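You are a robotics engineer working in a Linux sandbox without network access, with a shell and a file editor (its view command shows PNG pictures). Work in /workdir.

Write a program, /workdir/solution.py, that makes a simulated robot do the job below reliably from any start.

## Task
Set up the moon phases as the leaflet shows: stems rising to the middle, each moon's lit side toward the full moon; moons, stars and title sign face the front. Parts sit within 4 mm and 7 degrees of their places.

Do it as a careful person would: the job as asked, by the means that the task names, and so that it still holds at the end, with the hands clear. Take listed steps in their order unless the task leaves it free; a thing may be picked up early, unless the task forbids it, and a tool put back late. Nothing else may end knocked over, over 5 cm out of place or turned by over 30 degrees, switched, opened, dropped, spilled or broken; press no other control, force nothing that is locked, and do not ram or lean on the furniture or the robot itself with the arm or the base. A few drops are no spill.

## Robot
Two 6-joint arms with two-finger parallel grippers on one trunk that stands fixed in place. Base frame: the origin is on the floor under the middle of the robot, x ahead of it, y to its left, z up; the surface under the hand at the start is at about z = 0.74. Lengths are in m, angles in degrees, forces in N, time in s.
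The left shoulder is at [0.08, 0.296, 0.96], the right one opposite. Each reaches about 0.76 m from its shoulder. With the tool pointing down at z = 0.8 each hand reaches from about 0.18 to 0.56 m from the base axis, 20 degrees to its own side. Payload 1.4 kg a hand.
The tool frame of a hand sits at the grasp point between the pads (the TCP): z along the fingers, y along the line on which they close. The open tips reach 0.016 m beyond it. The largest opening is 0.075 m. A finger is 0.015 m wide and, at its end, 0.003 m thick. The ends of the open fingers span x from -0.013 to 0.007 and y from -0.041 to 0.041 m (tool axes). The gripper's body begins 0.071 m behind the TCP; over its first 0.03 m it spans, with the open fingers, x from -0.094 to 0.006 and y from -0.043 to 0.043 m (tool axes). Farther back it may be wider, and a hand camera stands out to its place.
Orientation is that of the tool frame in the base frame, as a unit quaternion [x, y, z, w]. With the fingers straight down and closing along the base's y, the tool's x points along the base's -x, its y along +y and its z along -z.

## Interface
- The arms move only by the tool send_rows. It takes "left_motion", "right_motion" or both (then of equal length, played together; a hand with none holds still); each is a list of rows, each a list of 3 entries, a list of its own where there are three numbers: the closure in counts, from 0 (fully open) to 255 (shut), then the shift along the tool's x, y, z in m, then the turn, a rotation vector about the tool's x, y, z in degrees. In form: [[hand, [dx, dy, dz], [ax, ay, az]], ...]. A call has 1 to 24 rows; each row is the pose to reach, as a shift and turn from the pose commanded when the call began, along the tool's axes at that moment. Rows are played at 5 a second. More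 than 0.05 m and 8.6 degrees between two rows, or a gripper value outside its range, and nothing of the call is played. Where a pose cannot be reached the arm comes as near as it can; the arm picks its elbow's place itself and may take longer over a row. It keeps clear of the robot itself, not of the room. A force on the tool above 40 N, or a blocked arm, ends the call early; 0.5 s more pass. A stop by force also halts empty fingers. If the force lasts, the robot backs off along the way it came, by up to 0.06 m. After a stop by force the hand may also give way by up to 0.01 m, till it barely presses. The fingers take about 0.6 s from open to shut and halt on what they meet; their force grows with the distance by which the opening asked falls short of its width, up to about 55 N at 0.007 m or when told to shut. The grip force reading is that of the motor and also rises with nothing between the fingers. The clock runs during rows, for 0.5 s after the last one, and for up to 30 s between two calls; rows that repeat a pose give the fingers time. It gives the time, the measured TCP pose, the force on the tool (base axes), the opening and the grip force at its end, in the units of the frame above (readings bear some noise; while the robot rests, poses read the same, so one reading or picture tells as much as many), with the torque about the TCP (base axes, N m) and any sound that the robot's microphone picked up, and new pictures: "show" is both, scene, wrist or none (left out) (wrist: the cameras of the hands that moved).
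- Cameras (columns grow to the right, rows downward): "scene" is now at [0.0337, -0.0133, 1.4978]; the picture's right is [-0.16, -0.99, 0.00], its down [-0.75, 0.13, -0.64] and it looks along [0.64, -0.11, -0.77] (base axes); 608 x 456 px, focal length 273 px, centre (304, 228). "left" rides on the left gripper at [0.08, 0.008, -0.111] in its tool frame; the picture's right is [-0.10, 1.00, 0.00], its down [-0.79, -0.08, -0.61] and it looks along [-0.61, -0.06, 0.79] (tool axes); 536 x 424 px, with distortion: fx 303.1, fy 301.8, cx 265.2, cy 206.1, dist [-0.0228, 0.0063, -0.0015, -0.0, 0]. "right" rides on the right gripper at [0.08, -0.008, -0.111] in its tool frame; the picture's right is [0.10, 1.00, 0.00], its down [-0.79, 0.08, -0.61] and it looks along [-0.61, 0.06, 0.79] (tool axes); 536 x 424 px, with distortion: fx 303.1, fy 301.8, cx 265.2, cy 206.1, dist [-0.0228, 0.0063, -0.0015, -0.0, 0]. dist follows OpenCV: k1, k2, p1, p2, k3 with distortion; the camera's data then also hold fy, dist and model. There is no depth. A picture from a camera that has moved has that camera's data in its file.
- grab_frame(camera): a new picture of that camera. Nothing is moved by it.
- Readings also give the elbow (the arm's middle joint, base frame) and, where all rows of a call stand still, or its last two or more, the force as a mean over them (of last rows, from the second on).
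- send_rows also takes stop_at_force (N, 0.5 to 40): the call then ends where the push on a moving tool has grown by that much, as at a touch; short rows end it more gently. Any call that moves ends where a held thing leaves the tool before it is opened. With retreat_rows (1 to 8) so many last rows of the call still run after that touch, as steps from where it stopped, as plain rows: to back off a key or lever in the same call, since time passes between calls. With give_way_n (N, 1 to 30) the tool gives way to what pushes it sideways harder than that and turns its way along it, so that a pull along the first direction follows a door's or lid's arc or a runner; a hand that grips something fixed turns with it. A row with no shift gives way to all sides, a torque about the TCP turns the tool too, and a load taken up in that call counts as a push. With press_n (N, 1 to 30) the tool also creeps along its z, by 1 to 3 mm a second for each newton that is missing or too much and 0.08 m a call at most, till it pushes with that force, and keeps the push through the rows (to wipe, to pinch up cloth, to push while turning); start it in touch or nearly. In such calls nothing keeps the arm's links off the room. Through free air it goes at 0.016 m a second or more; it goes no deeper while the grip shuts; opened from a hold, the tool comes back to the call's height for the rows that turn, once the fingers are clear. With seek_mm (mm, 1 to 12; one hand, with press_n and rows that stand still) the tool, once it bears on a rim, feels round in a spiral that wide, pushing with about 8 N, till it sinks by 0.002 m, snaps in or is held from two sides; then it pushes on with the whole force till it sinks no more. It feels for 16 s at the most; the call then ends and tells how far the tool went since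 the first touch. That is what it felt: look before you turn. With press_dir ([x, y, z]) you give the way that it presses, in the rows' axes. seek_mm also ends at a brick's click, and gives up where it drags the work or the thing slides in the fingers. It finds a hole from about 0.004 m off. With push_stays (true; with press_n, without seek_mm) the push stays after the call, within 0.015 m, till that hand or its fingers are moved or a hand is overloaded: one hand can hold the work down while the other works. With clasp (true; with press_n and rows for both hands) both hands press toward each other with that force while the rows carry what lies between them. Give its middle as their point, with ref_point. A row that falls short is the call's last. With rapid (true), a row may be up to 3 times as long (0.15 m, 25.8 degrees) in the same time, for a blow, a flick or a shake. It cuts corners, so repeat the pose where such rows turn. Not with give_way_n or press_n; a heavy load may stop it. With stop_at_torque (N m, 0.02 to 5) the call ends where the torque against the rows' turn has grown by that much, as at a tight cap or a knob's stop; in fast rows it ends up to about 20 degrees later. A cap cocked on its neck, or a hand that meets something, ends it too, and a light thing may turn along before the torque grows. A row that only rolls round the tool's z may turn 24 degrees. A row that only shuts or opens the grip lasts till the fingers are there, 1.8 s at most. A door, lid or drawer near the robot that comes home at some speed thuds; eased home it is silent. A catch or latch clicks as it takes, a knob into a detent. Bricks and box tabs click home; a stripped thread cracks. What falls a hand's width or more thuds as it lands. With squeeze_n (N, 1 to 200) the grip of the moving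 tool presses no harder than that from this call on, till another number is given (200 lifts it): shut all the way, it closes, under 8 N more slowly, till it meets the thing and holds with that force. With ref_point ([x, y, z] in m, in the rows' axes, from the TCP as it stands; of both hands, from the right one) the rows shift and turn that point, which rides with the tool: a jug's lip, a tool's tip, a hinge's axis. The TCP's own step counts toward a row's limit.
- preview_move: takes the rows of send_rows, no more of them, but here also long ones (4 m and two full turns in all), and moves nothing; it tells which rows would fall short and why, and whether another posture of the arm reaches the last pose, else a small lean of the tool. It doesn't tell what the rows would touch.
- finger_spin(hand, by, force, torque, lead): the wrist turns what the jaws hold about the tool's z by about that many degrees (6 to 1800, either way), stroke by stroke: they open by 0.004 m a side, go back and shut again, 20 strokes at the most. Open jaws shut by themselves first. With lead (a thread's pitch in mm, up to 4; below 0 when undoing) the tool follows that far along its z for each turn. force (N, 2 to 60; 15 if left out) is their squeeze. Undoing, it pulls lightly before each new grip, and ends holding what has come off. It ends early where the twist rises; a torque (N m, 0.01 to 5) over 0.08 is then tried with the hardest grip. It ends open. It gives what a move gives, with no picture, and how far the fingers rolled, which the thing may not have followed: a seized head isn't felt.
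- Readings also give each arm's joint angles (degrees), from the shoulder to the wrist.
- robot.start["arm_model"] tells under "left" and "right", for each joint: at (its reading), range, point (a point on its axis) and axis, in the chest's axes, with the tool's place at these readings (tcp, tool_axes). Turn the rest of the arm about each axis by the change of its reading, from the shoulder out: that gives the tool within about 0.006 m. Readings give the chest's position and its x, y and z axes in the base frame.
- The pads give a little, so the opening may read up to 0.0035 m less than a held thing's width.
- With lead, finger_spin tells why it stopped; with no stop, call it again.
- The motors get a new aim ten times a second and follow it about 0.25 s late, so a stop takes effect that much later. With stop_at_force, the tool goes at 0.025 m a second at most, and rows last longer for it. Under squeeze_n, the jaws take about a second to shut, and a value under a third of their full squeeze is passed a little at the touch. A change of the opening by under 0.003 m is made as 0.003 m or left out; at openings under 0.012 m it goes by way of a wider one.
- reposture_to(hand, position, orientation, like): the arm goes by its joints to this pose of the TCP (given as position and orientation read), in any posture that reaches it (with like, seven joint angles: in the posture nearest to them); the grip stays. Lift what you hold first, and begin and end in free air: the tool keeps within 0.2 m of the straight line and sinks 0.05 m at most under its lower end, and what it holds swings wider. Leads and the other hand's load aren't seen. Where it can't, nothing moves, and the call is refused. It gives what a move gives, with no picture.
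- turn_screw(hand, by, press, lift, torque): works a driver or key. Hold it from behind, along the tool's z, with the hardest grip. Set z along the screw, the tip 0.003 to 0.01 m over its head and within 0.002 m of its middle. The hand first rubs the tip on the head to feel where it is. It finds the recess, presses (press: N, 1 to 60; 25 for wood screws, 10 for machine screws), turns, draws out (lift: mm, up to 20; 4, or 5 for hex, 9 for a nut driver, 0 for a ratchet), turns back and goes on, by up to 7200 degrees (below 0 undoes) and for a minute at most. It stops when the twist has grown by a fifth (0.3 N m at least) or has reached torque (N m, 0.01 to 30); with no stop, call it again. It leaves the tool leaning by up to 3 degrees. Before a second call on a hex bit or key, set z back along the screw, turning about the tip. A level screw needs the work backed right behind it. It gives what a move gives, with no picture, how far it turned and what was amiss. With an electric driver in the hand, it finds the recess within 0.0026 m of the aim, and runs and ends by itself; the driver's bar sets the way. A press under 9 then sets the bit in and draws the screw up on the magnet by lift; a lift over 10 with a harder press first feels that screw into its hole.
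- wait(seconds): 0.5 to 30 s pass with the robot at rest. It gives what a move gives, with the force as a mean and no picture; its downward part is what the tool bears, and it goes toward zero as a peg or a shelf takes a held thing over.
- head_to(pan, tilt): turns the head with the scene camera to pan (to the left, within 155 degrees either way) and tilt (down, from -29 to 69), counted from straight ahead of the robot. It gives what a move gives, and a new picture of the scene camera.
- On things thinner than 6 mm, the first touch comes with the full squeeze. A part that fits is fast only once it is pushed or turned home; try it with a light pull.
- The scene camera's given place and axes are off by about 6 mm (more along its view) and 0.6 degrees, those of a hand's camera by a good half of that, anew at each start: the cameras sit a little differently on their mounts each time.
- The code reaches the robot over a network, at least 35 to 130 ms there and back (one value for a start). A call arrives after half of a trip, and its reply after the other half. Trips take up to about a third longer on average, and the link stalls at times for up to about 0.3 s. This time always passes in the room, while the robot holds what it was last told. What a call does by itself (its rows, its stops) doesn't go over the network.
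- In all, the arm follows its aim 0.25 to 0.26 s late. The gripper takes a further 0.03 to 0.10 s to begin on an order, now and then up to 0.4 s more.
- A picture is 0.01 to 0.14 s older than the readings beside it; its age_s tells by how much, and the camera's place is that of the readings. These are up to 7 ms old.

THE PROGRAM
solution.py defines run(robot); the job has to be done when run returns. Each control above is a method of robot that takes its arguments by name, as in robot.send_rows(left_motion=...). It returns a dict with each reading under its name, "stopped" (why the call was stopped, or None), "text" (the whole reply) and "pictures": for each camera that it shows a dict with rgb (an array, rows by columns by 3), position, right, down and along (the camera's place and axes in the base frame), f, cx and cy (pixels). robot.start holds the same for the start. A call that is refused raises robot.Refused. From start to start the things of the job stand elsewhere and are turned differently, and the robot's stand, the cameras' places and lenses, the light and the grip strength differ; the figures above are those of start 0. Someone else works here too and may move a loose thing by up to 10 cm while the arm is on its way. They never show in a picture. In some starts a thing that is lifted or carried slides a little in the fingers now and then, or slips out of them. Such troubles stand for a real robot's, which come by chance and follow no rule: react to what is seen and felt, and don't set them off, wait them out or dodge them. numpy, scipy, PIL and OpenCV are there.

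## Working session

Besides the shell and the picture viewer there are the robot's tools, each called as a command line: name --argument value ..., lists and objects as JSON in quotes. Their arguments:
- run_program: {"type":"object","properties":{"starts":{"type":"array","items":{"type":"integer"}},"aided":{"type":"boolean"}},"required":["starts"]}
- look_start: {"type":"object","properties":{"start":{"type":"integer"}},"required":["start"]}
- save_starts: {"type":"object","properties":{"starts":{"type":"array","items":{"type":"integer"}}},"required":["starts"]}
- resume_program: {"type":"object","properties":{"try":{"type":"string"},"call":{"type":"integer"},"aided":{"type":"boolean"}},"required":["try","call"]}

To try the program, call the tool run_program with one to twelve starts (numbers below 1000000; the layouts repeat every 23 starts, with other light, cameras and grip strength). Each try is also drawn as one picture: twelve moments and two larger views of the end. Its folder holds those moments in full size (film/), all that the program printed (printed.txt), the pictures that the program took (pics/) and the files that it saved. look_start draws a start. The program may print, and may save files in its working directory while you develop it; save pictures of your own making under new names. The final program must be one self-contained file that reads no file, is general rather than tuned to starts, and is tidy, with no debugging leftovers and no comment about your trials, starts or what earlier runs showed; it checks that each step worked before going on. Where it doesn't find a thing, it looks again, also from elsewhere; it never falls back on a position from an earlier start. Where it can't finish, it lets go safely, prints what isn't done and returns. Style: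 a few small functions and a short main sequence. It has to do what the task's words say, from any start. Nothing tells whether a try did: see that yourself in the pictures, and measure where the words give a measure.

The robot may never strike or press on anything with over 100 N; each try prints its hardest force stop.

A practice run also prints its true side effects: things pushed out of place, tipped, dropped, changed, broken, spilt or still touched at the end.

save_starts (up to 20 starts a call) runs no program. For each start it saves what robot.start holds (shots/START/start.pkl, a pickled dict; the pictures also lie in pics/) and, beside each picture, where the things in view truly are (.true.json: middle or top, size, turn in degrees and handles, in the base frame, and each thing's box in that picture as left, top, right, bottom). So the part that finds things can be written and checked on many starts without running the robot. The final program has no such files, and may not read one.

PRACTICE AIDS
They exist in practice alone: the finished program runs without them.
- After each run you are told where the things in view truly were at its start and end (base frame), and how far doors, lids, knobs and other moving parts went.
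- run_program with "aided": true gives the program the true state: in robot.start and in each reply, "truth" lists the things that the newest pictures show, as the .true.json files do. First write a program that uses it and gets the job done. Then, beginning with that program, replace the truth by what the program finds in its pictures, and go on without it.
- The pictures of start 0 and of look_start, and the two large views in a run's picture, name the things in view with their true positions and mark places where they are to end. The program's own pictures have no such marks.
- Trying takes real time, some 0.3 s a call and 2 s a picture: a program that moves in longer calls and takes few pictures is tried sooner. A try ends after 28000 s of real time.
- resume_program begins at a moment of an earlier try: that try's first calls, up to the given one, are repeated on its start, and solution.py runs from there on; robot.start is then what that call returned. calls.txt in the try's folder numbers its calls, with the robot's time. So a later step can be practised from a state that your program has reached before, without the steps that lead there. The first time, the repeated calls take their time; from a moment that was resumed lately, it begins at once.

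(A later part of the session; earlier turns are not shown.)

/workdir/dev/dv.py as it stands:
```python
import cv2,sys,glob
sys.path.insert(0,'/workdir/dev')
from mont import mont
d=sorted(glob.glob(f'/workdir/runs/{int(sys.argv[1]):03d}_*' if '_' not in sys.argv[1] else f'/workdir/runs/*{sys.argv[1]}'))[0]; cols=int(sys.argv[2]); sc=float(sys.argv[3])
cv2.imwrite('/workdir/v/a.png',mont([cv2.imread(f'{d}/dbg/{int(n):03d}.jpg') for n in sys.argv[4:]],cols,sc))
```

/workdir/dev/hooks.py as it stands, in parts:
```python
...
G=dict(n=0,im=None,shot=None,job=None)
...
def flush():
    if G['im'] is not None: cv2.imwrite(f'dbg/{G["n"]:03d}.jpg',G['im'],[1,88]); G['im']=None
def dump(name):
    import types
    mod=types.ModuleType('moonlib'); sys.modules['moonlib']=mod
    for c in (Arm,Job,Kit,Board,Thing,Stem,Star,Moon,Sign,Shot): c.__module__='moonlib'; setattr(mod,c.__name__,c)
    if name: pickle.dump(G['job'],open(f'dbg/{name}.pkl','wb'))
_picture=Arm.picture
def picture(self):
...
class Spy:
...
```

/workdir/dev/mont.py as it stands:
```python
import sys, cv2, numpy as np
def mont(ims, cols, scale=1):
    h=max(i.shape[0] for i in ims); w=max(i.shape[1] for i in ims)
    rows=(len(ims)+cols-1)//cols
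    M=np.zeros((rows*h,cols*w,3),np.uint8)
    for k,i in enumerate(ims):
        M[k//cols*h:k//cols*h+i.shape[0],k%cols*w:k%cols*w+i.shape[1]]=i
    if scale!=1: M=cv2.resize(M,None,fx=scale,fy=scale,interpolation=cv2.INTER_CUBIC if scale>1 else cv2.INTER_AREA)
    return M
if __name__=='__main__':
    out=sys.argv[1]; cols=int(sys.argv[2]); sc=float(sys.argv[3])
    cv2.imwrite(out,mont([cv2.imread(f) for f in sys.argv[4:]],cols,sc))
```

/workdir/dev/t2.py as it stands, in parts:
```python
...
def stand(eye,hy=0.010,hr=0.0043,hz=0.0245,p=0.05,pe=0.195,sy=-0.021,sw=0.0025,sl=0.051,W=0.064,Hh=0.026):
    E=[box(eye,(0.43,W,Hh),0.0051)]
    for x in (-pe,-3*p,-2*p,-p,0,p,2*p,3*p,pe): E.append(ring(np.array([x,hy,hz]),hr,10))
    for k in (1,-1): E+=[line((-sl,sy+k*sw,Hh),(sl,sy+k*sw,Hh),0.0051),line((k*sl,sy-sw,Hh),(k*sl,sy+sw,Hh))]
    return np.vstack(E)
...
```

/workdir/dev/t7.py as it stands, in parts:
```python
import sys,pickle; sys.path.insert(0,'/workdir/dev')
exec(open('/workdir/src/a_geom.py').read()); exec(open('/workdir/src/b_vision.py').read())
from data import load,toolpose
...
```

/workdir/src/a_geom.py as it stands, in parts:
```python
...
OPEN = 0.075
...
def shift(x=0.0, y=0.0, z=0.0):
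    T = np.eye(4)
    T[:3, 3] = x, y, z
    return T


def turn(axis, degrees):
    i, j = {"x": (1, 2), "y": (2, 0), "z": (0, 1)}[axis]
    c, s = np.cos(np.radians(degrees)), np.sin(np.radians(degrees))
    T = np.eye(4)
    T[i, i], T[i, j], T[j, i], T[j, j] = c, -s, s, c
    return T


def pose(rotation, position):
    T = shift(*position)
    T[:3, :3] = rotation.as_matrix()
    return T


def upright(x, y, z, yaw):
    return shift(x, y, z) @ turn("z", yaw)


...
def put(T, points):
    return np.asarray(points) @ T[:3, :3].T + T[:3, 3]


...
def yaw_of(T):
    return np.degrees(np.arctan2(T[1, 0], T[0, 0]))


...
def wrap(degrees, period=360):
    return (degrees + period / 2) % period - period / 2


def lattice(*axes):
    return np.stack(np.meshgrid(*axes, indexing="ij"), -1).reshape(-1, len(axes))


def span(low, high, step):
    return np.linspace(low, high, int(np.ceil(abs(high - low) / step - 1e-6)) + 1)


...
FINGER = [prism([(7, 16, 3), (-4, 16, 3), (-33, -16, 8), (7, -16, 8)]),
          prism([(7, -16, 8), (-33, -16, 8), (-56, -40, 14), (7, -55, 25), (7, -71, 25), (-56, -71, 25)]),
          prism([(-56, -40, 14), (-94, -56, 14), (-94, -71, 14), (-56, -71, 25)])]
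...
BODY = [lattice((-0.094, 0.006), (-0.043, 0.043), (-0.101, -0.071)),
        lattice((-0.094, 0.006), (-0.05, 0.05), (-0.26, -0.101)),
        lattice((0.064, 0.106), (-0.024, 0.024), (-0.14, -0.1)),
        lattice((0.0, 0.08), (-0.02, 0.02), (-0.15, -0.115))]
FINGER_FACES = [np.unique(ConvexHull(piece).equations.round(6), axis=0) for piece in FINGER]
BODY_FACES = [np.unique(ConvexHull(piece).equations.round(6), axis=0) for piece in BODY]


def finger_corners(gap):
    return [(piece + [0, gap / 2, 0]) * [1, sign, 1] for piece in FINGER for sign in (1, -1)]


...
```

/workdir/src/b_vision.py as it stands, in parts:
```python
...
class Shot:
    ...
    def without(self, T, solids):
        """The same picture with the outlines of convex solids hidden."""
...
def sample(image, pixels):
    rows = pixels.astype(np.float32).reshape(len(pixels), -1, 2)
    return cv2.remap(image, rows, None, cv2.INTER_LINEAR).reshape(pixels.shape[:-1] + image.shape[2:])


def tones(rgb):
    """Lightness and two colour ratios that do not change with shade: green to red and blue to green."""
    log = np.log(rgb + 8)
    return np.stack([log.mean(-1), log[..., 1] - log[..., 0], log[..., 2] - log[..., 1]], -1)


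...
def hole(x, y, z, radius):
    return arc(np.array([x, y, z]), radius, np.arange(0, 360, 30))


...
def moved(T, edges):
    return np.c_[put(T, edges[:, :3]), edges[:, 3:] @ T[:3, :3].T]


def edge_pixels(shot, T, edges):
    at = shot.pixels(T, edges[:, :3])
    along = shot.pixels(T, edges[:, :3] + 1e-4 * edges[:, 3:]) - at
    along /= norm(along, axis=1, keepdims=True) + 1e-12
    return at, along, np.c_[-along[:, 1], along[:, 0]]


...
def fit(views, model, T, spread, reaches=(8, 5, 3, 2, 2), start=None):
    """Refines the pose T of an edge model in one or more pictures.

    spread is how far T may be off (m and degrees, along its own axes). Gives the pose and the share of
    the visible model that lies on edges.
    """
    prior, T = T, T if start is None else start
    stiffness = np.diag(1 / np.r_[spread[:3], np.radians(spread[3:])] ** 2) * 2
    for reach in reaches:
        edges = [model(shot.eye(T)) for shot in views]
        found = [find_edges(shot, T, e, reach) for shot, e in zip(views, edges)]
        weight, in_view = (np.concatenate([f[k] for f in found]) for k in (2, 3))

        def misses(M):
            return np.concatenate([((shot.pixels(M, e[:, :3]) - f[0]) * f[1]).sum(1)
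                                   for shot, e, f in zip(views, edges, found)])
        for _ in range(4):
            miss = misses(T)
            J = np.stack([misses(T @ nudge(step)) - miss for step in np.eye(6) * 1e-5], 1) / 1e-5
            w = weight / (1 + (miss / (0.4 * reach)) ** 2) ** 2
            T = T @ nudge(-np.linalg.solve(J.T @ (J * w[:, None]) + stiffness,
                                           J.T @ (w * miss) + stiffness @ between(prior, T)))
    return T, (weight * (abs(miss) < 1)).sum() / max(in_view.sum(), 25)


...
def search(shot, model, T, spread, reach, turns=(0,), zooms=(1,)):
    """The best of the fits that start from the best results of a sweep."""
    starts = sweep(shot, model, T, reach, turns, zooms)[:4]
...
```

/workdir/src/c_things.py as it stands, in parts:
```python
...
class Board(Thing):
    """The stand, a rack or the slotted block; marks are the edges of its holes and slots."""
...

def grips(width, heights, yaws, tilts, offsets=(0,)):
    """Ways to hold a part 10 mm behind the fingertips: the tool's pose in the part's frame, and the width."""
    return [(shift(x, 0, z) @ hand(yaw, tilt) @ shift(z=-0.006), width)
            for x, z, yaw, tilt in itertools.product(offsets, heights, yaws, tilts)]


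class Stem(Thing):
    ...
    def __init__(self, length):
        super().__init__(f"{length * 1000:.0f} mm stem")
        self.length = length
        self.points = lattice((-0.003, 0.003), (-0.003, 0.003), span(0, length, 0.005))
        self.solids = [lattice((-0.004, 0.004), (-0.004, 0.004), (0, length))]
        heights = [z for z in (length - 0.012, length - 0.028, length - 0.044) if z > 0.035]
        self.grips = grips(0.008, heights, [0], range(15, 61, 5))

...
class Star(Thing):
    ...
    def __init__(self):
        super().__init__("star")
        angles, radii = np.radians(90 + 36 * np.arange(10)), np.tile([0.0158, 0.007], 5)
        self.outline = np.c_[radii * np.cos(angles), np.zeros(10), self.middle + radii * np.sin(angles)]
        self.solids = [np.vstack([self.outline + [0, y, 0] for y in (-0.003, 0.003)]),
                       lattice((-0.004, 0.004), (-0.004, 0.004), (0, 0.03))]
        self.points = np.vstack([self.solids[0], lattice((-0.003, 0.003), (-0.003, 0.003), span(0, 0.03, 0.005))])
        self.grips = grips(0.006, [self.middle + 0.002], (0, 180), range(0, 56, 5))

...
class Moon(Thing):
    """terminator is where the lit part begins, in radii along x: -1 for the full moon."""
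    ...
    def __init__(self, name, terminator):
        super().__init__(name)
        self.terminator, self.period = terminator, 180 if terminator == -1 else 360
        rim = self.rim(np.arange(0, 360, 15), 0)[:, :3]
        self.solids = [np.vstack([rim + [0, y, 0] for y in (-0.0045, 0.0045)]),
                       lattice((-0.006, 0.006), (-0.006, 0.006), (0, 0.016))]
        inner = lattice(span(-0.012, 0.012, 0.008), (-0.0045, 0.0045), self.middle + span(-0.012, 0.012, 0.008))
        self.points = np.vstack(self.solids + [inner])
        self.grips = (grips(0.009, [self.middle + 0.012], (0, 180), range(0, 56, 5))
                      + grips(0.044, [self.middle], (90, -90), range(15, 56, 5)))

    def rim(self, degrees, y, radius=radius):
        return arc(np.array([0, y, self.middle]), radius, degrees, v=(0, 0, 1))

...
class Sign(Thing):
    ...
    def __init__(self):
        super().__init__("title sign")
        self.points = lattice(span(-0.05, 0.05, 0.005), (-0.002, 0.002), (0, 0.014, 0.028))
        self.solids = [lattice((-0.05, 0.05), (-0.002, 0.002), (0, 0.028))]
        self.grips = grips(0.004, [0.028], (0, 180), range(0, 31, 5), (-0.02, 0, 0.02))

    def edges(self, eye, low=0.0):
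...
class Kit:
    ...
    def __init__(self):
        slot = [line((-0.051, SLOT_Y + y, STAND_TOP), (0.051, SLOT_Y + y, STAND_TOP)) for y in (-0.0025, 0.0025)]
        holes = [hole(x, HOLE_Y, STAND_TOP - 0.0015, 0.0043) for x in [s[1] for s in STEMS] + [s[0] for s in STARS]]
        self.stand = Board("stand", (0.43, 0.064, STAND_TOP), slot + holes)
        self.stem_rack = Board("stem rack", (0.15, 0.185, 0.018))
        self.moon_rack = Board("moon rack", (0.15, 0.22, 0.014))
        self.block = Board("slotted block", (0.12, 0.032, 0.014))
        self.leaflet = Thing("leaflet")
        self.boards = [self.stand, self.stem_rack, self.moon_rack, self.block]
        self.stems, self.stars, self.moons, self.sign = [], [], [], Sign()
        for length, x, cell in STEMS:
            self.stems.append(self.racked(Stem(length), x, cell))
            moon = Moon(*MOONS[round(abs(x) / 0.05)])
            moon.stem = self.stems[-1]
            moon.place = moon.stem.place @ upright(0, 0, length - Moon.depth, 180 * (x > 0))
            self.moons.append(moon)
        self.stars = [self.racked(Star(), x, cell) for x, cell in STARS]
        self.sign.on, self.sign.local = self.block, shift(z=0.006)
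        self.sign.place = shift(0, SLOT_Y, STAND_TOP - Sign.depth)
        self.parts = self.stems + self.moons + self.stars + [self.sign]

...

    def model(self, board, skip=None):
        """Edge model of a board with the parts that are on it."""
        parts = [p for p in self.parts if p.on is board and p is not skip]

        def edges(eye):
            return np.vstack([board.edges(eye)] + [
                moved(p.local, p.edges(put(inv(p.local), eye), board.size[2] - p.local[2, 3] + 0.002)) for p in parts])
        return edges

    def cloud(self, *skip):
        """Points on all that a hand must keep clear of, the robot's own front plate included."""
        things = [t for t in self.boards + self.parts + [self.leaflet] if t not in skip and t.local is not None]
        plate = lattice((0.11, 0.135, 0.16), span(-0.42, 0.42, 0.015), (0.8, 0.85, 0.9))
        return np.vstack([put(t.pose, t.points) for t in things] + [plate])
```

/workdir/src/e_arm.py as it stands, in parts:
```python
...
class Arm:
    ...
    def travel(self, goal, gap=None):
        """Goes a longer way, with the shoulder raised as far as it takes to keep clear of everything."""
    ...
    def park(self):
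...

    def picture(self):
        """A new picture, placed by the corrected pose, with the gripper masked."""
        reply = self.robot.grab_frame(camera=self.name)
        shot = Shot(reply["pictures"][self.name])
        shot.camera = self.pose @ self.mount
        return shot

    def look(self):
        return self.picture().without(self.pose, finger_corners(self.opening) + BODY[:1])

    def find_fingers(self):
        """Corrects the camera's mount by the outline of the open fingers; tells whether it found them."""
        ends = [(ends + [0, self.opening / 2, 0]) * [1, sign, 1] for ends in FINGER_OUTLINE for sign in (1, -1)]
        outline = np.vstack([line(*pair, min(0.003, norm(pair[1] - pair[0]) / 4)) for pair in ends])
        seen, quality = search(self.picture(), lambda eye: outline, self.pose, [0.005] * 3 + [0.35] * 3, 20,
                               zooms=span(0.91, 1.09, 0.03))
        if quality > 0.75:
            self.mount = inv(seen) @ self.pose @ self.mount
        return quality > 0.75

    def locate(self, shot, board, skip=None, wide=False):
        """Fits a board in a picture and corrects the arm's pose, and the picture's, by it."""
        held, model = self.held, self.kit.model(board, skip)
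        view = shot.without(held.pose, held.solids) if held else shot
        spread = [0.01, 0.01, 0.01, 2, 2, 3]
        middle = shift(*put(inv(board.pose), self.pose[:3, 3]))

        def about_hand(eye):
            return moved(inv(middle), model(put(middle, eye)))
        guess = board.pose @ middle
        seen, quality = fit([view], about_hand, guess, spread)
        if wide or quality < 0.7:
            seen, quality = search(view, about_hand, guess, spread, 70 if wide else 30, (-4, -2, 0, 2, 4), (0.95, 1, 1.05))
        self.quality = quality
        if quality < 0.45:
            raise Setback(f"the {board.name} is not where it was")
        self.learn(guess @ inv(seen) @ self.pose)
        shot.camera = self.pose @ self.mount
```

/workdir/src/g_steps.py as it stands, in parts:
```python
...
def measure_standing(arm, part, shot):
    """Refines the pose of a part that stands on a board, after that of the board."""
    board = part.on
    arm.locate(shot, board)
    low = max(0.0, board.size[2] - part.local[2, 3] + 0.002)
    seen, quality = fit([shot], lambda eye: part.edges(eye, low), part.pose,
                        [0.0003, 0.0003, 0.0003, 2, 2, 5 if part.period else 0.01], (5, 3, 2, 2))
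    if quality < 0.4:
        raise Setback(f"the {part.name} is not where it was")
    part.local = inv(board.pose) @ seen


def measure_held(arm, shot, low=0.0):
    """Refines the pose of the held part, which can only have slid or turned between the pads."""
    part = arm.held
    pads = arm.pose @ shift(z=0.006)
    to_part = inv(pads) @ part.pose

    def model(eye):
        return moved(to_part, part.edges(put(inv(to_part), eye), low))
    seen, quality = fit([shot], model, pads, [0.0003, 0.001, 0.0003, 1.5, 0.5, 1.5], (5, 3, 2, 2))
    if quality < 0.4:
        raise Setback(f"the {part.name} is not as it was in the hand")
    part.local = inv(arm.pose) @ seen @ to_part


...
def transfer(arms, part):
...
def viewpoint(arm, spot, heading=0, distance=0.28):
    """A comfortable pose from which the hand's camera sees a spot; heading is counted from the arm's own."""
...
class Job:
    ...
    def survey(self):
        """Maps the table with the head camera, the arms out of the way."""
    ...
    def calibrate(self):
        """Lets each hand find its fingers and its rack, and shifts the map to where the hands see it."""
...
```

View /workdir/v/a.png

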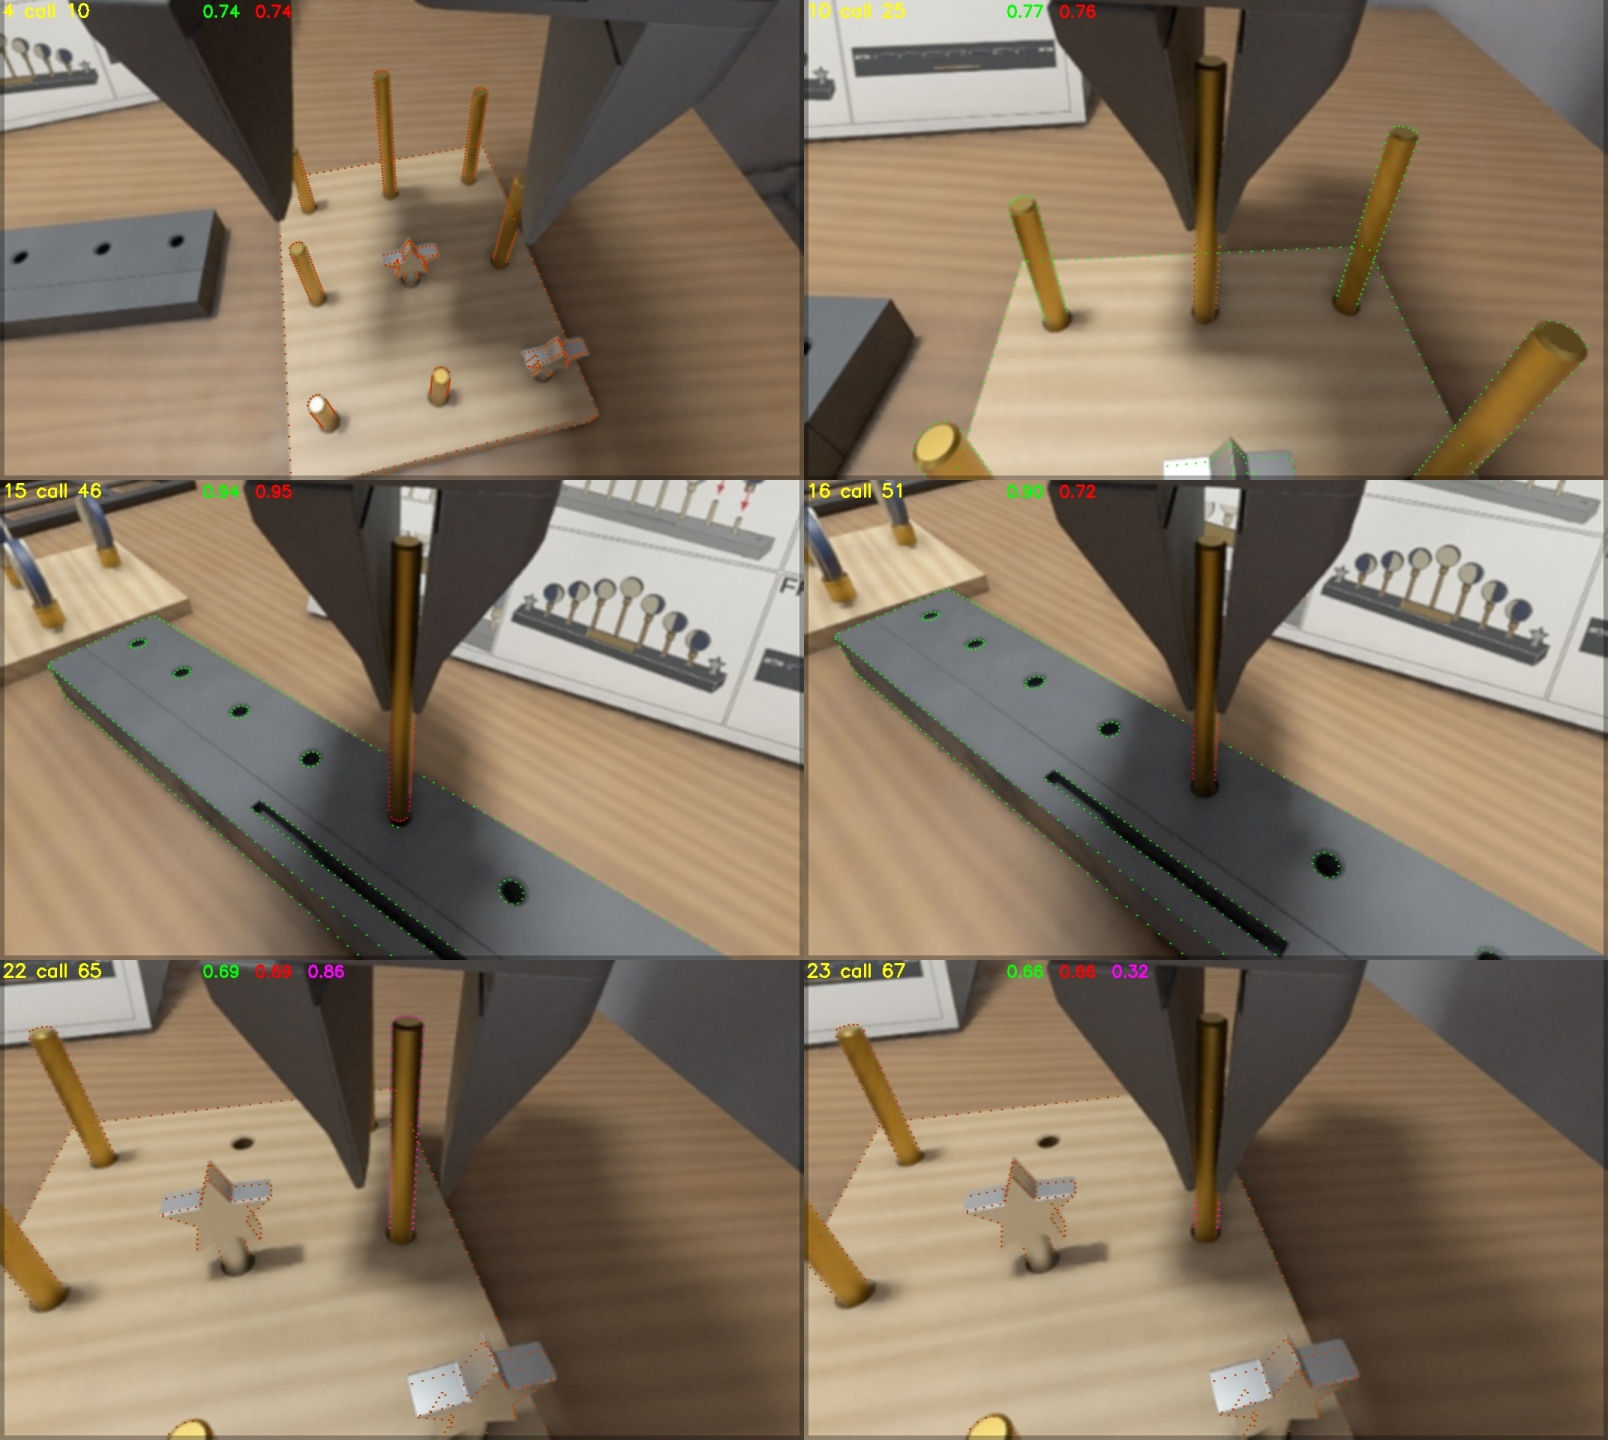

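```bash
cd /workdir; python - <<'E'
def sub(f,a,b,n=1):
    s=open(f).read(); assert a in s,(f,a); open(f,'w').write(s.replace(a,b))
def cut(f,a,b,new):
    s=open(f).read(); i=s.index(a); j=s.index(b,i) if b else len(s); open(f,'w').write(s[:i]+new+s[j:])
open('dev/ed.py','w').write('''def sub(f,a,b):
    f='/workdir/src/'+f; s=open(f).read(); assert a in s,(f,a); open(f,'w').write(s.replace(a,b))
def cut(f,a,b,new):
    f='/workdir/src/'+f; s=open(f).read(); i=s.index(a); j=s.index(b,i) if b else len(s); open(f,'w').write(s[:i]+new+s[j:])
''')
exec(open('dev/ed.py').read())
cut('a_geom.py','FINGER_FACES =','def finger_corners','''

def faces_of(corners):
    return np.unique(ConvexHull(corners).equations.round(6), axis=0)


FINGER_FACES, BODY_FACES = [faces_of(piece) for piece in FINGER], [faces_of(piece) for piece in BODY]


''')
sub('a_geom.py','(-0.15, -0.115))]\n\n\n\n','(-0.15, -0.115))]\n\n\n') if '(-0.15, -0.115))]\n\n\n\n' in open('src/a_geom.py').read() else 0
sub('b_vision.py','def edge_pixels(','''def unhidden(edges, eye, solids):
    """Leaves out the points whose line of sight passes through a solid, given as its pose and its faces."""
    keep = np.ones(len(edges), bool)
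    for T, faces in solids:
        normals = faces[:, :3] @ T[:3, :3].T
        start = normals @ (eye - T[:3, 3]) + faces[:, 3]
        rate = (edges[:, :3] - eye) @ normals.T + 1e-12
        cross = -start / rate
        keep &= np.where(rate < 0, cross, 0).max(1) > np.where(rate > 0, cross, 1).min(1).clip(max=0.995)
    return edges[keep] if keep.any() else edges


def edge_pixels(''')
cut('c_things.py','def grips(','def grips(','''def cylinder(radius, low, high):
    return np.vstack([hole(0, 0, z, radius)[:, :3] for z in (low, high)])


''')
sub('c_things.py','''        self.solids = [lattice((-0.004, 0.004), (-0.004, 0.004), (0, length))]
''','''        self.solids = [cylinder(0.004, 0, length)]
        self.cores = [faces_of(cylinder(0.0032, 0.001, length - 0.001))]
''')
sub('c_things.py','''                       lattice((-0.004, 0.004), (-0.004, 0.004), (0, 0.03))]
''','''                       cylinder(0.004, 0, 0.03)]
        self.cores = [faces_of(np.vstack([self.outline[np.array([1, 3, 5, 7, 9, tip])] * 0.9 + [0, y, self.middle / 10]
                                          for y in (-0.0025, 0.0025)])) for tip in range(0, 10, 2)]
        self.cores.append(faces_of(cylinder(0.0032, 0.001, 0.03)))
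''')
sub('c_things.py','''                       lattice((-0.006, 0.006), (-0.006, 0.006), (0, 0.016))]
''','''                       cylinder(0.007, 0, 0.016)]
        self.cores = [faces_of(np.vstack([self.rim(np.arange(0, 360, 20), y, 0.0212)[:, :3] for y in (-0.0026, 0.0026)])),
                      faces_of(cylinder(0.0062, 0.0005, 0.016))]
''')
sub('c_things.py','''(-0.002, 0.002), (0, 0.028))]
''','''(-0.002, 0.002), (0, 0.028))]
        self.cores = [faces_of(lattice((-0.049, 0.049), (-0.0015, 0.0015), (0.001, 0.027)))]
''')
cut('c_things.py','    def model(self','    def cloud','''    def model(self, board):
        """Edge model of a board with the parts that are on it."""
        parts = [p for p in self.parts if p.on is board]
        cores = [(p.local, faces) for p in parts for faces in p.cores]

        def edges(eye):
            found = [moved(p.local, p.edges(put(inv(p.local), eye), board.size[2] - p.local[2, 3] + 0.002)) for p in parts]
            return unhidden(np.vstack([board.edges(eye)] + found), eye, cores)
        return edges

''')
sub('c_things.py','''self.stem_rack = Board("stem rack", (0.15, 0.185, 0.018))''','''self.stem_rack = Board("stem rack", (0.15, 0.185, 0.018), [
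            hole(x, y - 0.0025, 0.0172, 0.0046) for x, y in lattice((-0.055, 0, 0.055), (-0.065, 0, 0.065))])''')
sub('e_arm.py','''    def look(self):
        return self.picture().without(self.pose, finger_corners(self.opening) + BODY[:1])

''','''    def view_of(self, part, frame, low=0.0):
        """Edge model, about a frame that rides with the part, of what fingers and neighbours leave in view of it."""
        to_part, to_frame = inv(frame) @ part.pose, inv(frame)
        sides = [self.pose @ np.diag([1, sign, 1, 1]) @ shift(y=self.opening / 2) for sign in (1, -1)]
        solids = [(to_frame @ T, faces) for T in sides for faces in FINGER_FACES] + [(to_frame @ self.pose, BODY_FACES[0])]
        solids += [(to_frame @ p.pose, faces) for p in self.kit.parts if p.on for faces in p.cores]
        return lambda eye: unhidden(moved(to_part, part.edges(put(inv(to_part), eye), low)), eye, solids)

''')
sub('e_arm.py','''    def picture(self):
        """A new picture, placed by the corrected pose, with the gripper masked."""''','''    def look(self):
        """A new picture, placed by the corrected pose."""''')
sub('e_arm.py','search(self.picture(),','search(self.look(),')
sub('e_arm.py','board, skip=None, wide','board, wide')
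sub('e_arm.py','''self.kit.model(board, skip)
        view = shot.without(held.pose, held.solids) if held else shot
''','''self.kit.model(board)
        view = self.past_hand(shot)
''')
sub('e_arm.py','held, model = self.held, self.kit.model(board)','model = self.kit.model(board)')
sub('e_arm.py','    def locate(self','''    def past_hand(self, shot):
        held = self.held
        load = [put(held.local, solid) for solid in held.solids] if held else []
        return shot.without(self.pose, finger_corners(self.opening) + BODY[:1] + load)

    def locate(self''')
sub('g_steps.py','lambda eye: part.edges(eye, low), part.pose,','arm.view_of(part, part.pose, low), part.pose,')
cut('g_steps.py','    def model(eye):\n        return moved(to_part','    if quality < 0.4:','''    seen, quality = fit([shot], arm.view_of(part, pads, low), pads, [0.0003, 0.001, 0.0003, 1.5, 0.5, 1.5], (5, 3, 2, 2))
''')
sub('g_steps.py','inv(pads) @ part.pose\n\n','inv(pads) @ part.pose\n')
sub('b_vision.py','max(in_view.sum(), 25)','max(in_view.sum(), 16)')
s=open('dev/hooks.py').read().replace('Arm.picture','Arm.look'); open('dev/hooks.py','w').write(s)
E
cat > src/d_tmoons.py <<'E'


def colour_maps(shot, rack):
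    """How much each pixel looks like a moon, like its dark part and like brass, judged against the rack's wood."""
    tone = tones(shot.rgb)
    pixels = shot.pixels(rack.pose, rack.points)[:, None]
    wood = np.median(sample(tone, pixels)[sample(shot.free, pixels) > 0], 0)
    blue = tone[..., 2] - wood[2]
    return np.dstack([np.clip((blue - 0.05) / 0.08, 0, 1) - 0.5, np.clip((blue - 0.28) / 0.2, 0, 1),
                      np.clip(-(blue + 0.15) / 0.2, 0, 1)]).astype(np.float32)


DISC = np.array([p for p in lattice(span(-0.02, 0.02, 0.005), [0], span(-0.02, 0.02, 0.005)) if norm(p) < 0.0205])


def standing_moons(views, maps, spots, count):
    """The poses, among the spots and all yaws, at which standing moons explain the pictures best."""
    yaws, scores = np.arange(-180, 0, 12), []
    for yaw in yaws:
        R, total = turn("z", yaw), 0
        for shot, image in zip(views, maps):
            sight = shot.camera[:3, 3] - spots - [0, 0, Moon.middle]
            facing = abs(sight @ R[:3, 1]) / norm(sight, axis=1)
            disc = shot.pixels(np.eye(4), spots[:, None] + put(R, DISC + [0, 0, Moon.middle]))
            socket = shot.pixels(np.eye(4), spots[:, None] + np.array([[0, 0, 0.002], [0, 0, 0.008]]))
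            total += (sample(image[..., 0] * shot.free, disc).mean(1) * (facing + 0.25)
                      + 0.2 * sample(image[..., 2] * shot.free, socket).mean(1))
        scores.append(total / len(views))
    scores, found = np.array(scores), []
    for _ in range(count):
        k, i = np.unravel_index(scores.argmax(), scores.shape)
        found.append((upright(*spots[i], yaws[k]), scores[k, i]))
        scores[:, norm(spots - spots[i], axis=1) < 0.028] = -1
    return found


def phase_misfit(moon, T, others, views, maps):
    """The share of a moon's face whose colour would be wrong if this moon stood at T."""
    wrong = seen = 1e-6
    for shot, image in zip(views, maps):
        eye = shot.eye(T)
        face = np.c_[DISC * 0.9 + [0, 0.0035 * np.sign(eye[1]), Moon.middle], DISC * 0.9]
        face = unhidden(face, eye, [(inv(T) @ M, moon.cores[0]) for M in others])
        pixels = shot.pixels(T, face[:, :3])[:, None]
        dark = face[:, 3] < moon.terminator * np.sqrt(Moon.radius ** 2 - face[:, 5] ** 2)
        weight = sample(shot.free, pixels)[:, 0] * (eye[1] / norm(eye)) ** 2
        wrong += weight @ abs(sample(image[..., 1], pixels)[:, 0] - dark)
        seen += weight.sum()
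    return wrong / seen


def name_moons(kit, moons, views):
    """Finds the moons that stand on their rack and tells each one's phase and lit side."""
    rack = kit.moon_rack
    maps = [colour_maps(shot, rack) for shot in views]
    spots = put(rack.pose, lattice(span(-0.075, 0.075, 0.003), span(-0.11, 0.11, 0.003), rack.size[2:]))
    found = standing_moons(views, maps, spots, len(moons))
    poses = [T for T, _ in found]
    misfit = np.array([[[phase_misfit(moon, T @ turn("z", flip), [M for M in poses if M is not T], views, maps)
                         for flip in (0, 180)] for T in poses] for moon in moons])
    twist = np.array([[[abs(wrap(yaw_of(T) + flip - yaw_of(kit.stand.pose @ moon.place))) / 180
                        for flip in (0, 180)] for T in poses] for moon in moons])
    cost = misfit + 0.01 * twist
    for i, j in zip(*linear_sum_assignment(cost.min(2))):
        moon, T = moons[i], poses[j] @ turn("z", 180 * cost[i, j].argmin())
        seen, quality = fit(views, moon.edges, T, [0.003, 0.003, 0.001, 0.3, 0.3, 8], (5, 3, 2, 2))
        moon.on, moon.local = rack, inv(rack.pose) @ upright(*seen[:2, 3], T[2, 3], yaw_of(seen))
        print(moon.name, np.round(np.r_[moon.local[:2, 3] * 1000, yaw_of(moon.local)]), "score %.2f misfit %.2f q %.2f" % (found[j][1], misfit[i, j].min(), quality))
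E
cat >> src/g_steps.py <<'E'

    def find_moons(self):
        arm, rack, views = self.arms[0], self.kit.moon_rack, []
        for heading in (-50, 0, 50):
            arm.travel(viewpoint(arm, put(rack.pose, [0, 0, 0.03]), heading), OPEN)
            shot = arm.look()
            arm.locate(shot, rack)
            views.append(arm.past_hand(shot))
        name_moons(self.kit, self.kit.moons, views)
E
cat > solution.py <<'E'
exec(open('/workdir/dev/lib.py').read()); exec(open('/workdir/dev/hooks.py').read())
def run(robot):
    job=G['job']=Job(Spy(robot)); kit=job.kit
    try:
        kit.sign.local=None; parts=kit.parts; kit.parts=[]
        for a in job.arms: a.park()
        kit.parts=parts; kit.sign.local=shift(z=0.006)
        job.survey(); job.calibrate(); job.find_moons()
        job.arms[0].park()
        for p in kit.stems: transfer(job.arms[1:],p)
        job.arms[1].park(); dump('stems'); print('calls',G['calls'])
    finally: flush(); dump('end')
E
```

```text
(no output)
```

run_program --starts '[2]' --aided true

```text
start 2: the program ran to its end; ended at 471 s after 320 calls; force stops 0; side effects: none; picture: runs/011_start2/film.png
truly, at the start (base frame, m): slate stand middle [0.472, -0.044, 0.753], turned -90.0 degrees; shortest stem middle [0.377, -0.386, 0.769], turned 95.0 degrees; crescent moon middle [0.409, 0.252, 0.783], turned -98.0 degrees; short stem middle [0.436, -0.326, 0.78], turned 95.0 degrees; half moon middle [0.535, 0.29, 0.783], turned 82.0 degrees; tall stem middle [0.511, -0.429, 0.791], turned 95.0 degrees; gibbous moon middle [0.359, 0.329, 0.783], turned -98.0 degrees; tallest stem middle [0.506, -0.374, 0.802], turned 95.0 degrees; full moon middle [0.478, 0.313, 0.783], turned -98.0 degrees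; tall stem middle [0.446, -0.435, 0.791], turned 95.0 degrees; gibbous moon middle [0.467, 0.234, 0.783], turned 82.0 degrees; short stem middle [0.501, -0.32, 0.78], turned 95.0 degrees; half moon middle [0.348, 0.25, 0.783], turned 82.0 degrees; shortest stem middle [0.372, -0.332, 0.769], turned 95.0 degrees; crescent moon middle [0.42, 0.331, 0.783], turned -98.0 degrees; star pin middle [0.382, -0.441, 0.772], turned -85.0 degrees
truly, at the end (base frame, m): slate stand middle [0.472, -0.044, 0.753], turned -90.0 degrees; crescent moon middle [0.409, 0.252, 0.783], turned -98.0 degrees; short stem middle [0.482, -0.144, 0.784], turned 121.0 degrees; half moon middle [0.535, 0.29, 0.783], turned 82.0 degrees; tall stem middle [0.482, 0.006, 0.795], turned 119.0 degrees; gibbous moon middle [0.359, 0.329, 0.783], turned -98.0 degrees; tallest stem middle [0.482, -0.044, 0.806], turned 131.0 degrees; full moon middle [0.478, 0.313, 0.783], turned -98.0 degrees; tall stem middle [0.482, -0.095, 0.795], turned 140.0 degrees; gibbous moon middle [0.467, 0.234, 0.783], turned 82.0 degrees; short stem middle [0.483, 0.056, 0.784], turned 130.0 degrees; half moon middle [0.348, 0.25, 0.783], turned 82.0 degrees; crescent moon middle [0.42, 0.331, 0.783], turned -98.0 degrees; star pin middle [0.381, -0.441, 0.772], turned -85.0 degrees; star pin middle [0.441, -0.38, 0.772], turned -85.0 degrees; title sign middle [0.35, -0.09, 0.76], turned -66.0 degrees
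 -2.  -0.5  0.1  0.2  0.3]
  [68] r stands [-0.  -0.  -0.  -0.1 -0.5  0. ]
50 mm stem right tilt 20 [-0.    0.    0.04] 70 90 1.6571430654977832
  [69] r stem rack q 0.78 [-0.2  5.7 -1.8 -1.1 -0.4 -0.2]
  [70] r stem rack q 0.76 [ 0.6  0.1  0.4 -0.2 -0.1 -0. ]
  [71] r stem rack q 0.74 [ 0.4  0.3  0.6 -0.1  0.1  0. ]
  [72] r stem rack q 0.75 [-0.6 -0.3  0.1 -0.3  0.1  0.2]
  [73] r stand q 0.88 [ 0.7 -2.8  1.4  1.  -0.5  0.5]
  [73] r align [-0.7 -4.  23.8 -0.3 -0.5 -0.8]
  [74] r stand q 0.85 [ 0.1  1.3  0.  -0.  -0.  -0.4]
  [74] r align [-0.4  0.9  1.2 -0.1 -0.1  0.1]
  [75] r stand q 0.85 [ 0.1 -0.   0.3  0.   0.1  0.1]
  [75] r align [-0.3 -0.7 -0.7 -0.5  0.1  0.2]
  [76] r stand q 0.86 [-0.   0.1 -0.2 -0.1  0.  -0.2]
  [76] r align [ 0.4  0.5 -0.1  0.2 -0.2 -0.2]
  [77] r stand q 0.86 [-0.1  0.3 -0.1  0.1 -0.1  0.1]
  [77] r align [-1.8 -0.1 -1.1  0.1  0.1 -0.3]
  [78] r stand q 0.85 [ 0.  -0.   0.3 -0.  -0.  -0. ]
  [78] r align [ 0.2  0.2 -0.4 -0.  -0.2  0.3]
  [78] r down [ 0.8 -0.1 -2.6 -0.  -0.4  0.3]
  [78] r down [  0.6  -0.2 -10.5  -0.   -0.3   0.3]
  [78] r down [  0.2   0.1 -18.1   0.1  -0.1   0.5]
  [78] r down [  0.2  -0.  -18.4   0.1  -0.1   0.5]
  [79] r stand q 0.84 [ 0.2  0.   0.4 -0.1 -0.1  0.1]
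  [79] r seated [  0.4  -0.2 -18.    0.1  -0.2   0.4]
  [80] r stand q 0.85 [ 0.1 -1.9 -1.1  0.1  0.2  0. ]
  [80] r stands [-0.   0.  -0.  -0.  -0.3 -0. ]
50 mm stem right tilt 30 [-0.    0.    0.04] 80 130 1.2314941743420875
  [81] r stem rack q 0.78 [-1.6  1.7 -3.1 -0.6 -0.1 -0.4]
  [82] r stem rack q 0.76 [-0.1 -0.   0.3 -0.   0.  -0. ]
  [83] r stem rack q 0.75 [ 0.4 -0.4  0.3  0.1 -0.1  0.1]
  [84] r stem rack q 0.77 [ 0.4  0.4 -0.2  0.   0.1 -0. ]
  [85] r stand q 0.85 [ 3.2 -2.5 -2.1  1.3  0.8  0.1]
  [85] r align [-0.9 -6.3 15.7 -0.7  0.8 -0.7]
  [86] r stand q 0.81 [ 0.3 -0.   0.2 -0.1 -0.1 -0.2]
  [86] r align [-0.1 -0.6  1.9  0.  -0.  -0.1]
  [87] r stand q 0.84 [ 0.4 -0.1  0.3  0.1 -0.2  0.1]
  [87] r align [ 0.5 -0.7  0.7  0.  -0.4 -0.2]
  [88] r stand q 0.79 [-0.1 -0.   0.1 -0.1  0.   0.1]
  [88] r align [-0.3 -0.1 -0.6  0.1  0.1  0.2]
  [88] r down [ 0.3  0.  -0.4  0.2 -0.1  0.2]
  [88] r down [ 0.3  0.3 -0.6  0.2 -0.1  0.2]
  [88] r down [ 0.2  0.8 -1.4  0.2 -0.1  0.2]
  [88] r down [-0.   1.2 -1.9  0.2 -0.1  0.2]
  [89] r stand q 0.84 [ 0.8 -0.8  1.2 -0.  -0.1 -0.1]
  [89] r seated [ 0.2  0.2 -0.7  0.2 -0.1  0.3]
  [90] r stand q 0.82 [ 0.2 -0.5 -1.   0.   0.7  0.3]
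  [90] r stands [-0.  -0.  -0.  -0.1 -0.4 -0. ]
calls 320
```

```bash
cd /workdir; grep -v " q 0.*\[" runs/011_start2/printed.txt | grep -v "align\|down" | head -40; grep -A4 align runs/011_start2/printed.txt | grep -B1 -A1 down | grep -v "^--" | awk '{printf "%s |",$0} NR%3==0{print ""}' | head -20; python dev/dv.py 11 2 0.75 6 78 88 89 90 84
```

```text
True
True
full moon [ 31. -33.  -9.] score 0.26 misfit 0.00 q 0.29
gibbous moon [  45.  -90. -180.] score 0.16 misfit 0.16 q 0.75
gibbous moon [-35. -90.  -0.] score 0.16 misfit 0.16 q 0.77
half moon [-40.  27. -70.] score 0.08 misfit 0.31 q 0.23
half moon [-47. -32. -11.] score 0.27 misfit 0.41 q 0.38
crescent moon [ -20.   91. -180.] score 0.30 misfit 0.56 q 0.98
crescent moon [ 49.  35. 172.] score 0.11 misfit 0.71 q 0.31
116 mm stem right tilt 15 [-0.    0.    0.08] 80 120 1.807782509283802
  [18] r seated [ -0.   -0.3 -17.   -0.1  -0.2   0. ]
  [19] r stands [ 0.   0.  -0.   0.   0.1  0. ]
94 mm stem right tilt 15 [-0.    0.    0.06] 70 120 1.8514249382151415
  [29] r seated [  0.   -0.7 -20.    0.3  -1.1   0.3]
  [30] r stands [ 0.   0.  -0.   0.1  0.1 -0. ]
94 mm stem right tilt 20 [-0.    0.    0.06] 70 100 1.7425783322696011
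  [43] r seated [ -0.6  -0.4 -21.6   0.    0.1   0.3]
  [44] r stands [-0.   0.1 -0.  -0.1 -0.9  0. ]
72 mm stem right tilt 15 [-0.    0.    0.05] 80 110 1.875800813263347
  [55] r seated [  1.2  -0.2 -18.3  -0.5  -0.5   0.3]
  [56] r stands [-0.   0.  -0.   0.1 -0.5  0. ]
72 mm stem right tilt 30 [-0.    0.    0.07] 80 120 1.7052718430741534
  [67] r seated [ -0.4  -0.4 -18.   -0.5  -0.2  -0.1]
  [68] r stands [-0.  -0.  -0.  -0.1 -0.5  0. ]
50 mm stem right tilt 20 [-0.    0.    0.04] 70 90 1.6571430654977832
  [79] r seated [  0.4  -0.2 -18.    0.1  -0.2   0.4]
  [80] r stands [-0.   0.  -0.  -0.  -0.3 -0. ]
50 mm stem right tilt 30 [-0.    0.    0.04] 80 130 1.2314941743420875
  [89] r seated [ 0.2  0.2 -0.7  0.2 -0.1  0.3]
  [90] r stands [-0.  -0.  -0.  -0.1 -0.4 -0. ]
calls 320
  [17] r align [ 0.  -0.3 -1.5 -0.  -0.1 -0. ] |  [17] r down [ 0.3 -0.1 -1.9 -0.  -0.2  0. ] |  [17] r down [ 0.1 -0.3 -9.6 -0.  -0.1 -0. ] |
  [17] r down [  0.1  -0.6 -16.6  -0.   -0.1  -0. ] |  [17] r down [  0.   -0.2 -16.9   0.1  -0.3   0. ] |  [28] r align [ 0.2  0.1 -0.7  0.2  0.2  0.1] |
  [28] r down [-2.   0.4 -5.   0.3  0.4 -0.1] |  [28] r down [ -1.5   0.2 -12.7   0.4   0.4  -0.1] |  [28] r down [ -1.4  -0.1 -17.9   0.4   0.4  -0.1] |
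  [28] r down [ -1.2  -0.  -18.5   0.5   0.2  -0. ] |  [42] r align [ 0.6  1.7  2.2  0.5 -0.3 -0. ] |  [42] r down [-0.1 -1.  -3.2 -0.4  0.1  0. ] |
  [42] r down [-1.2  0.  -5.9 -0.3  0.3  0.1] |  [42] r down [ -1.7  -0.1 -16.3  -0.2   0.1   0.2] |  [42] r down [ -1.2  -0.3 -21.8  -0.2   0.1   0.2] |
  [54] r align [ 2.8  0.3  0.1  0.6 -0.3  0.2] |  [54] r down [ 0.4 -0.5 -3.3 -0.2 -0.1  0.2] |  [54] r down [  0.8  -0.2 -11.3  -0.2  -0.    0.2] |
  [54] r down [  0.4  -0.4 -17.5  -0.2  -0.    0.2] |  [54] r down [  0.2  -0.2 -19.2  -0.2  -0.    0.2] |  [66] r align [-0.1 -0.2 -0.2 -0.4 -0.1 -0.2] |
  [66] r down [ 0.  -0.7 -2.1 -0.4 -0.1 -0.2] |  [66] r down [-0.1 -0.7 -2.3 -0.4 -0.1 -0.2] |  [66] r down [ -1.3  -0.4 -14.5  -0.4   0.   -0.1] |
  [66] r down [ -0.7  -0.5 -18.2  -0.3  -0.   -0.1] |  [78] r align [ 0.2  0.2 -0.4 -0.  -0.2  0.3] |  [78] r down [ 0.8 -0.1 -2.6 -0.  -0.4  0.3] |
  [78] r down [  0.6  -0.2 -10.5  -0.   -0.3   0.3] |  [78] r down [  0.2   0.1 -18.1   0.1  -0.1   0.5] |  [78] r down [  0.2  -0.  -18.4   0.1  -0.1   0.5] |
  [88] r align [-0.3 -0.1 -0.6  0.1  0.1  0.2] |  [88] r down [ 0.3  0.  -0.4  0.2 -0.1  0.2] |  [88] r down [ 0.3  0.3 -0.6  0.2 -0.1  0.2] |
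  [88] r down [ 0.2  0.8 -1.4  0.2 -0.1  0.2] |  [88] r down [-0.   1.2 -1.9  0.2 -0.1  0.2] |
```

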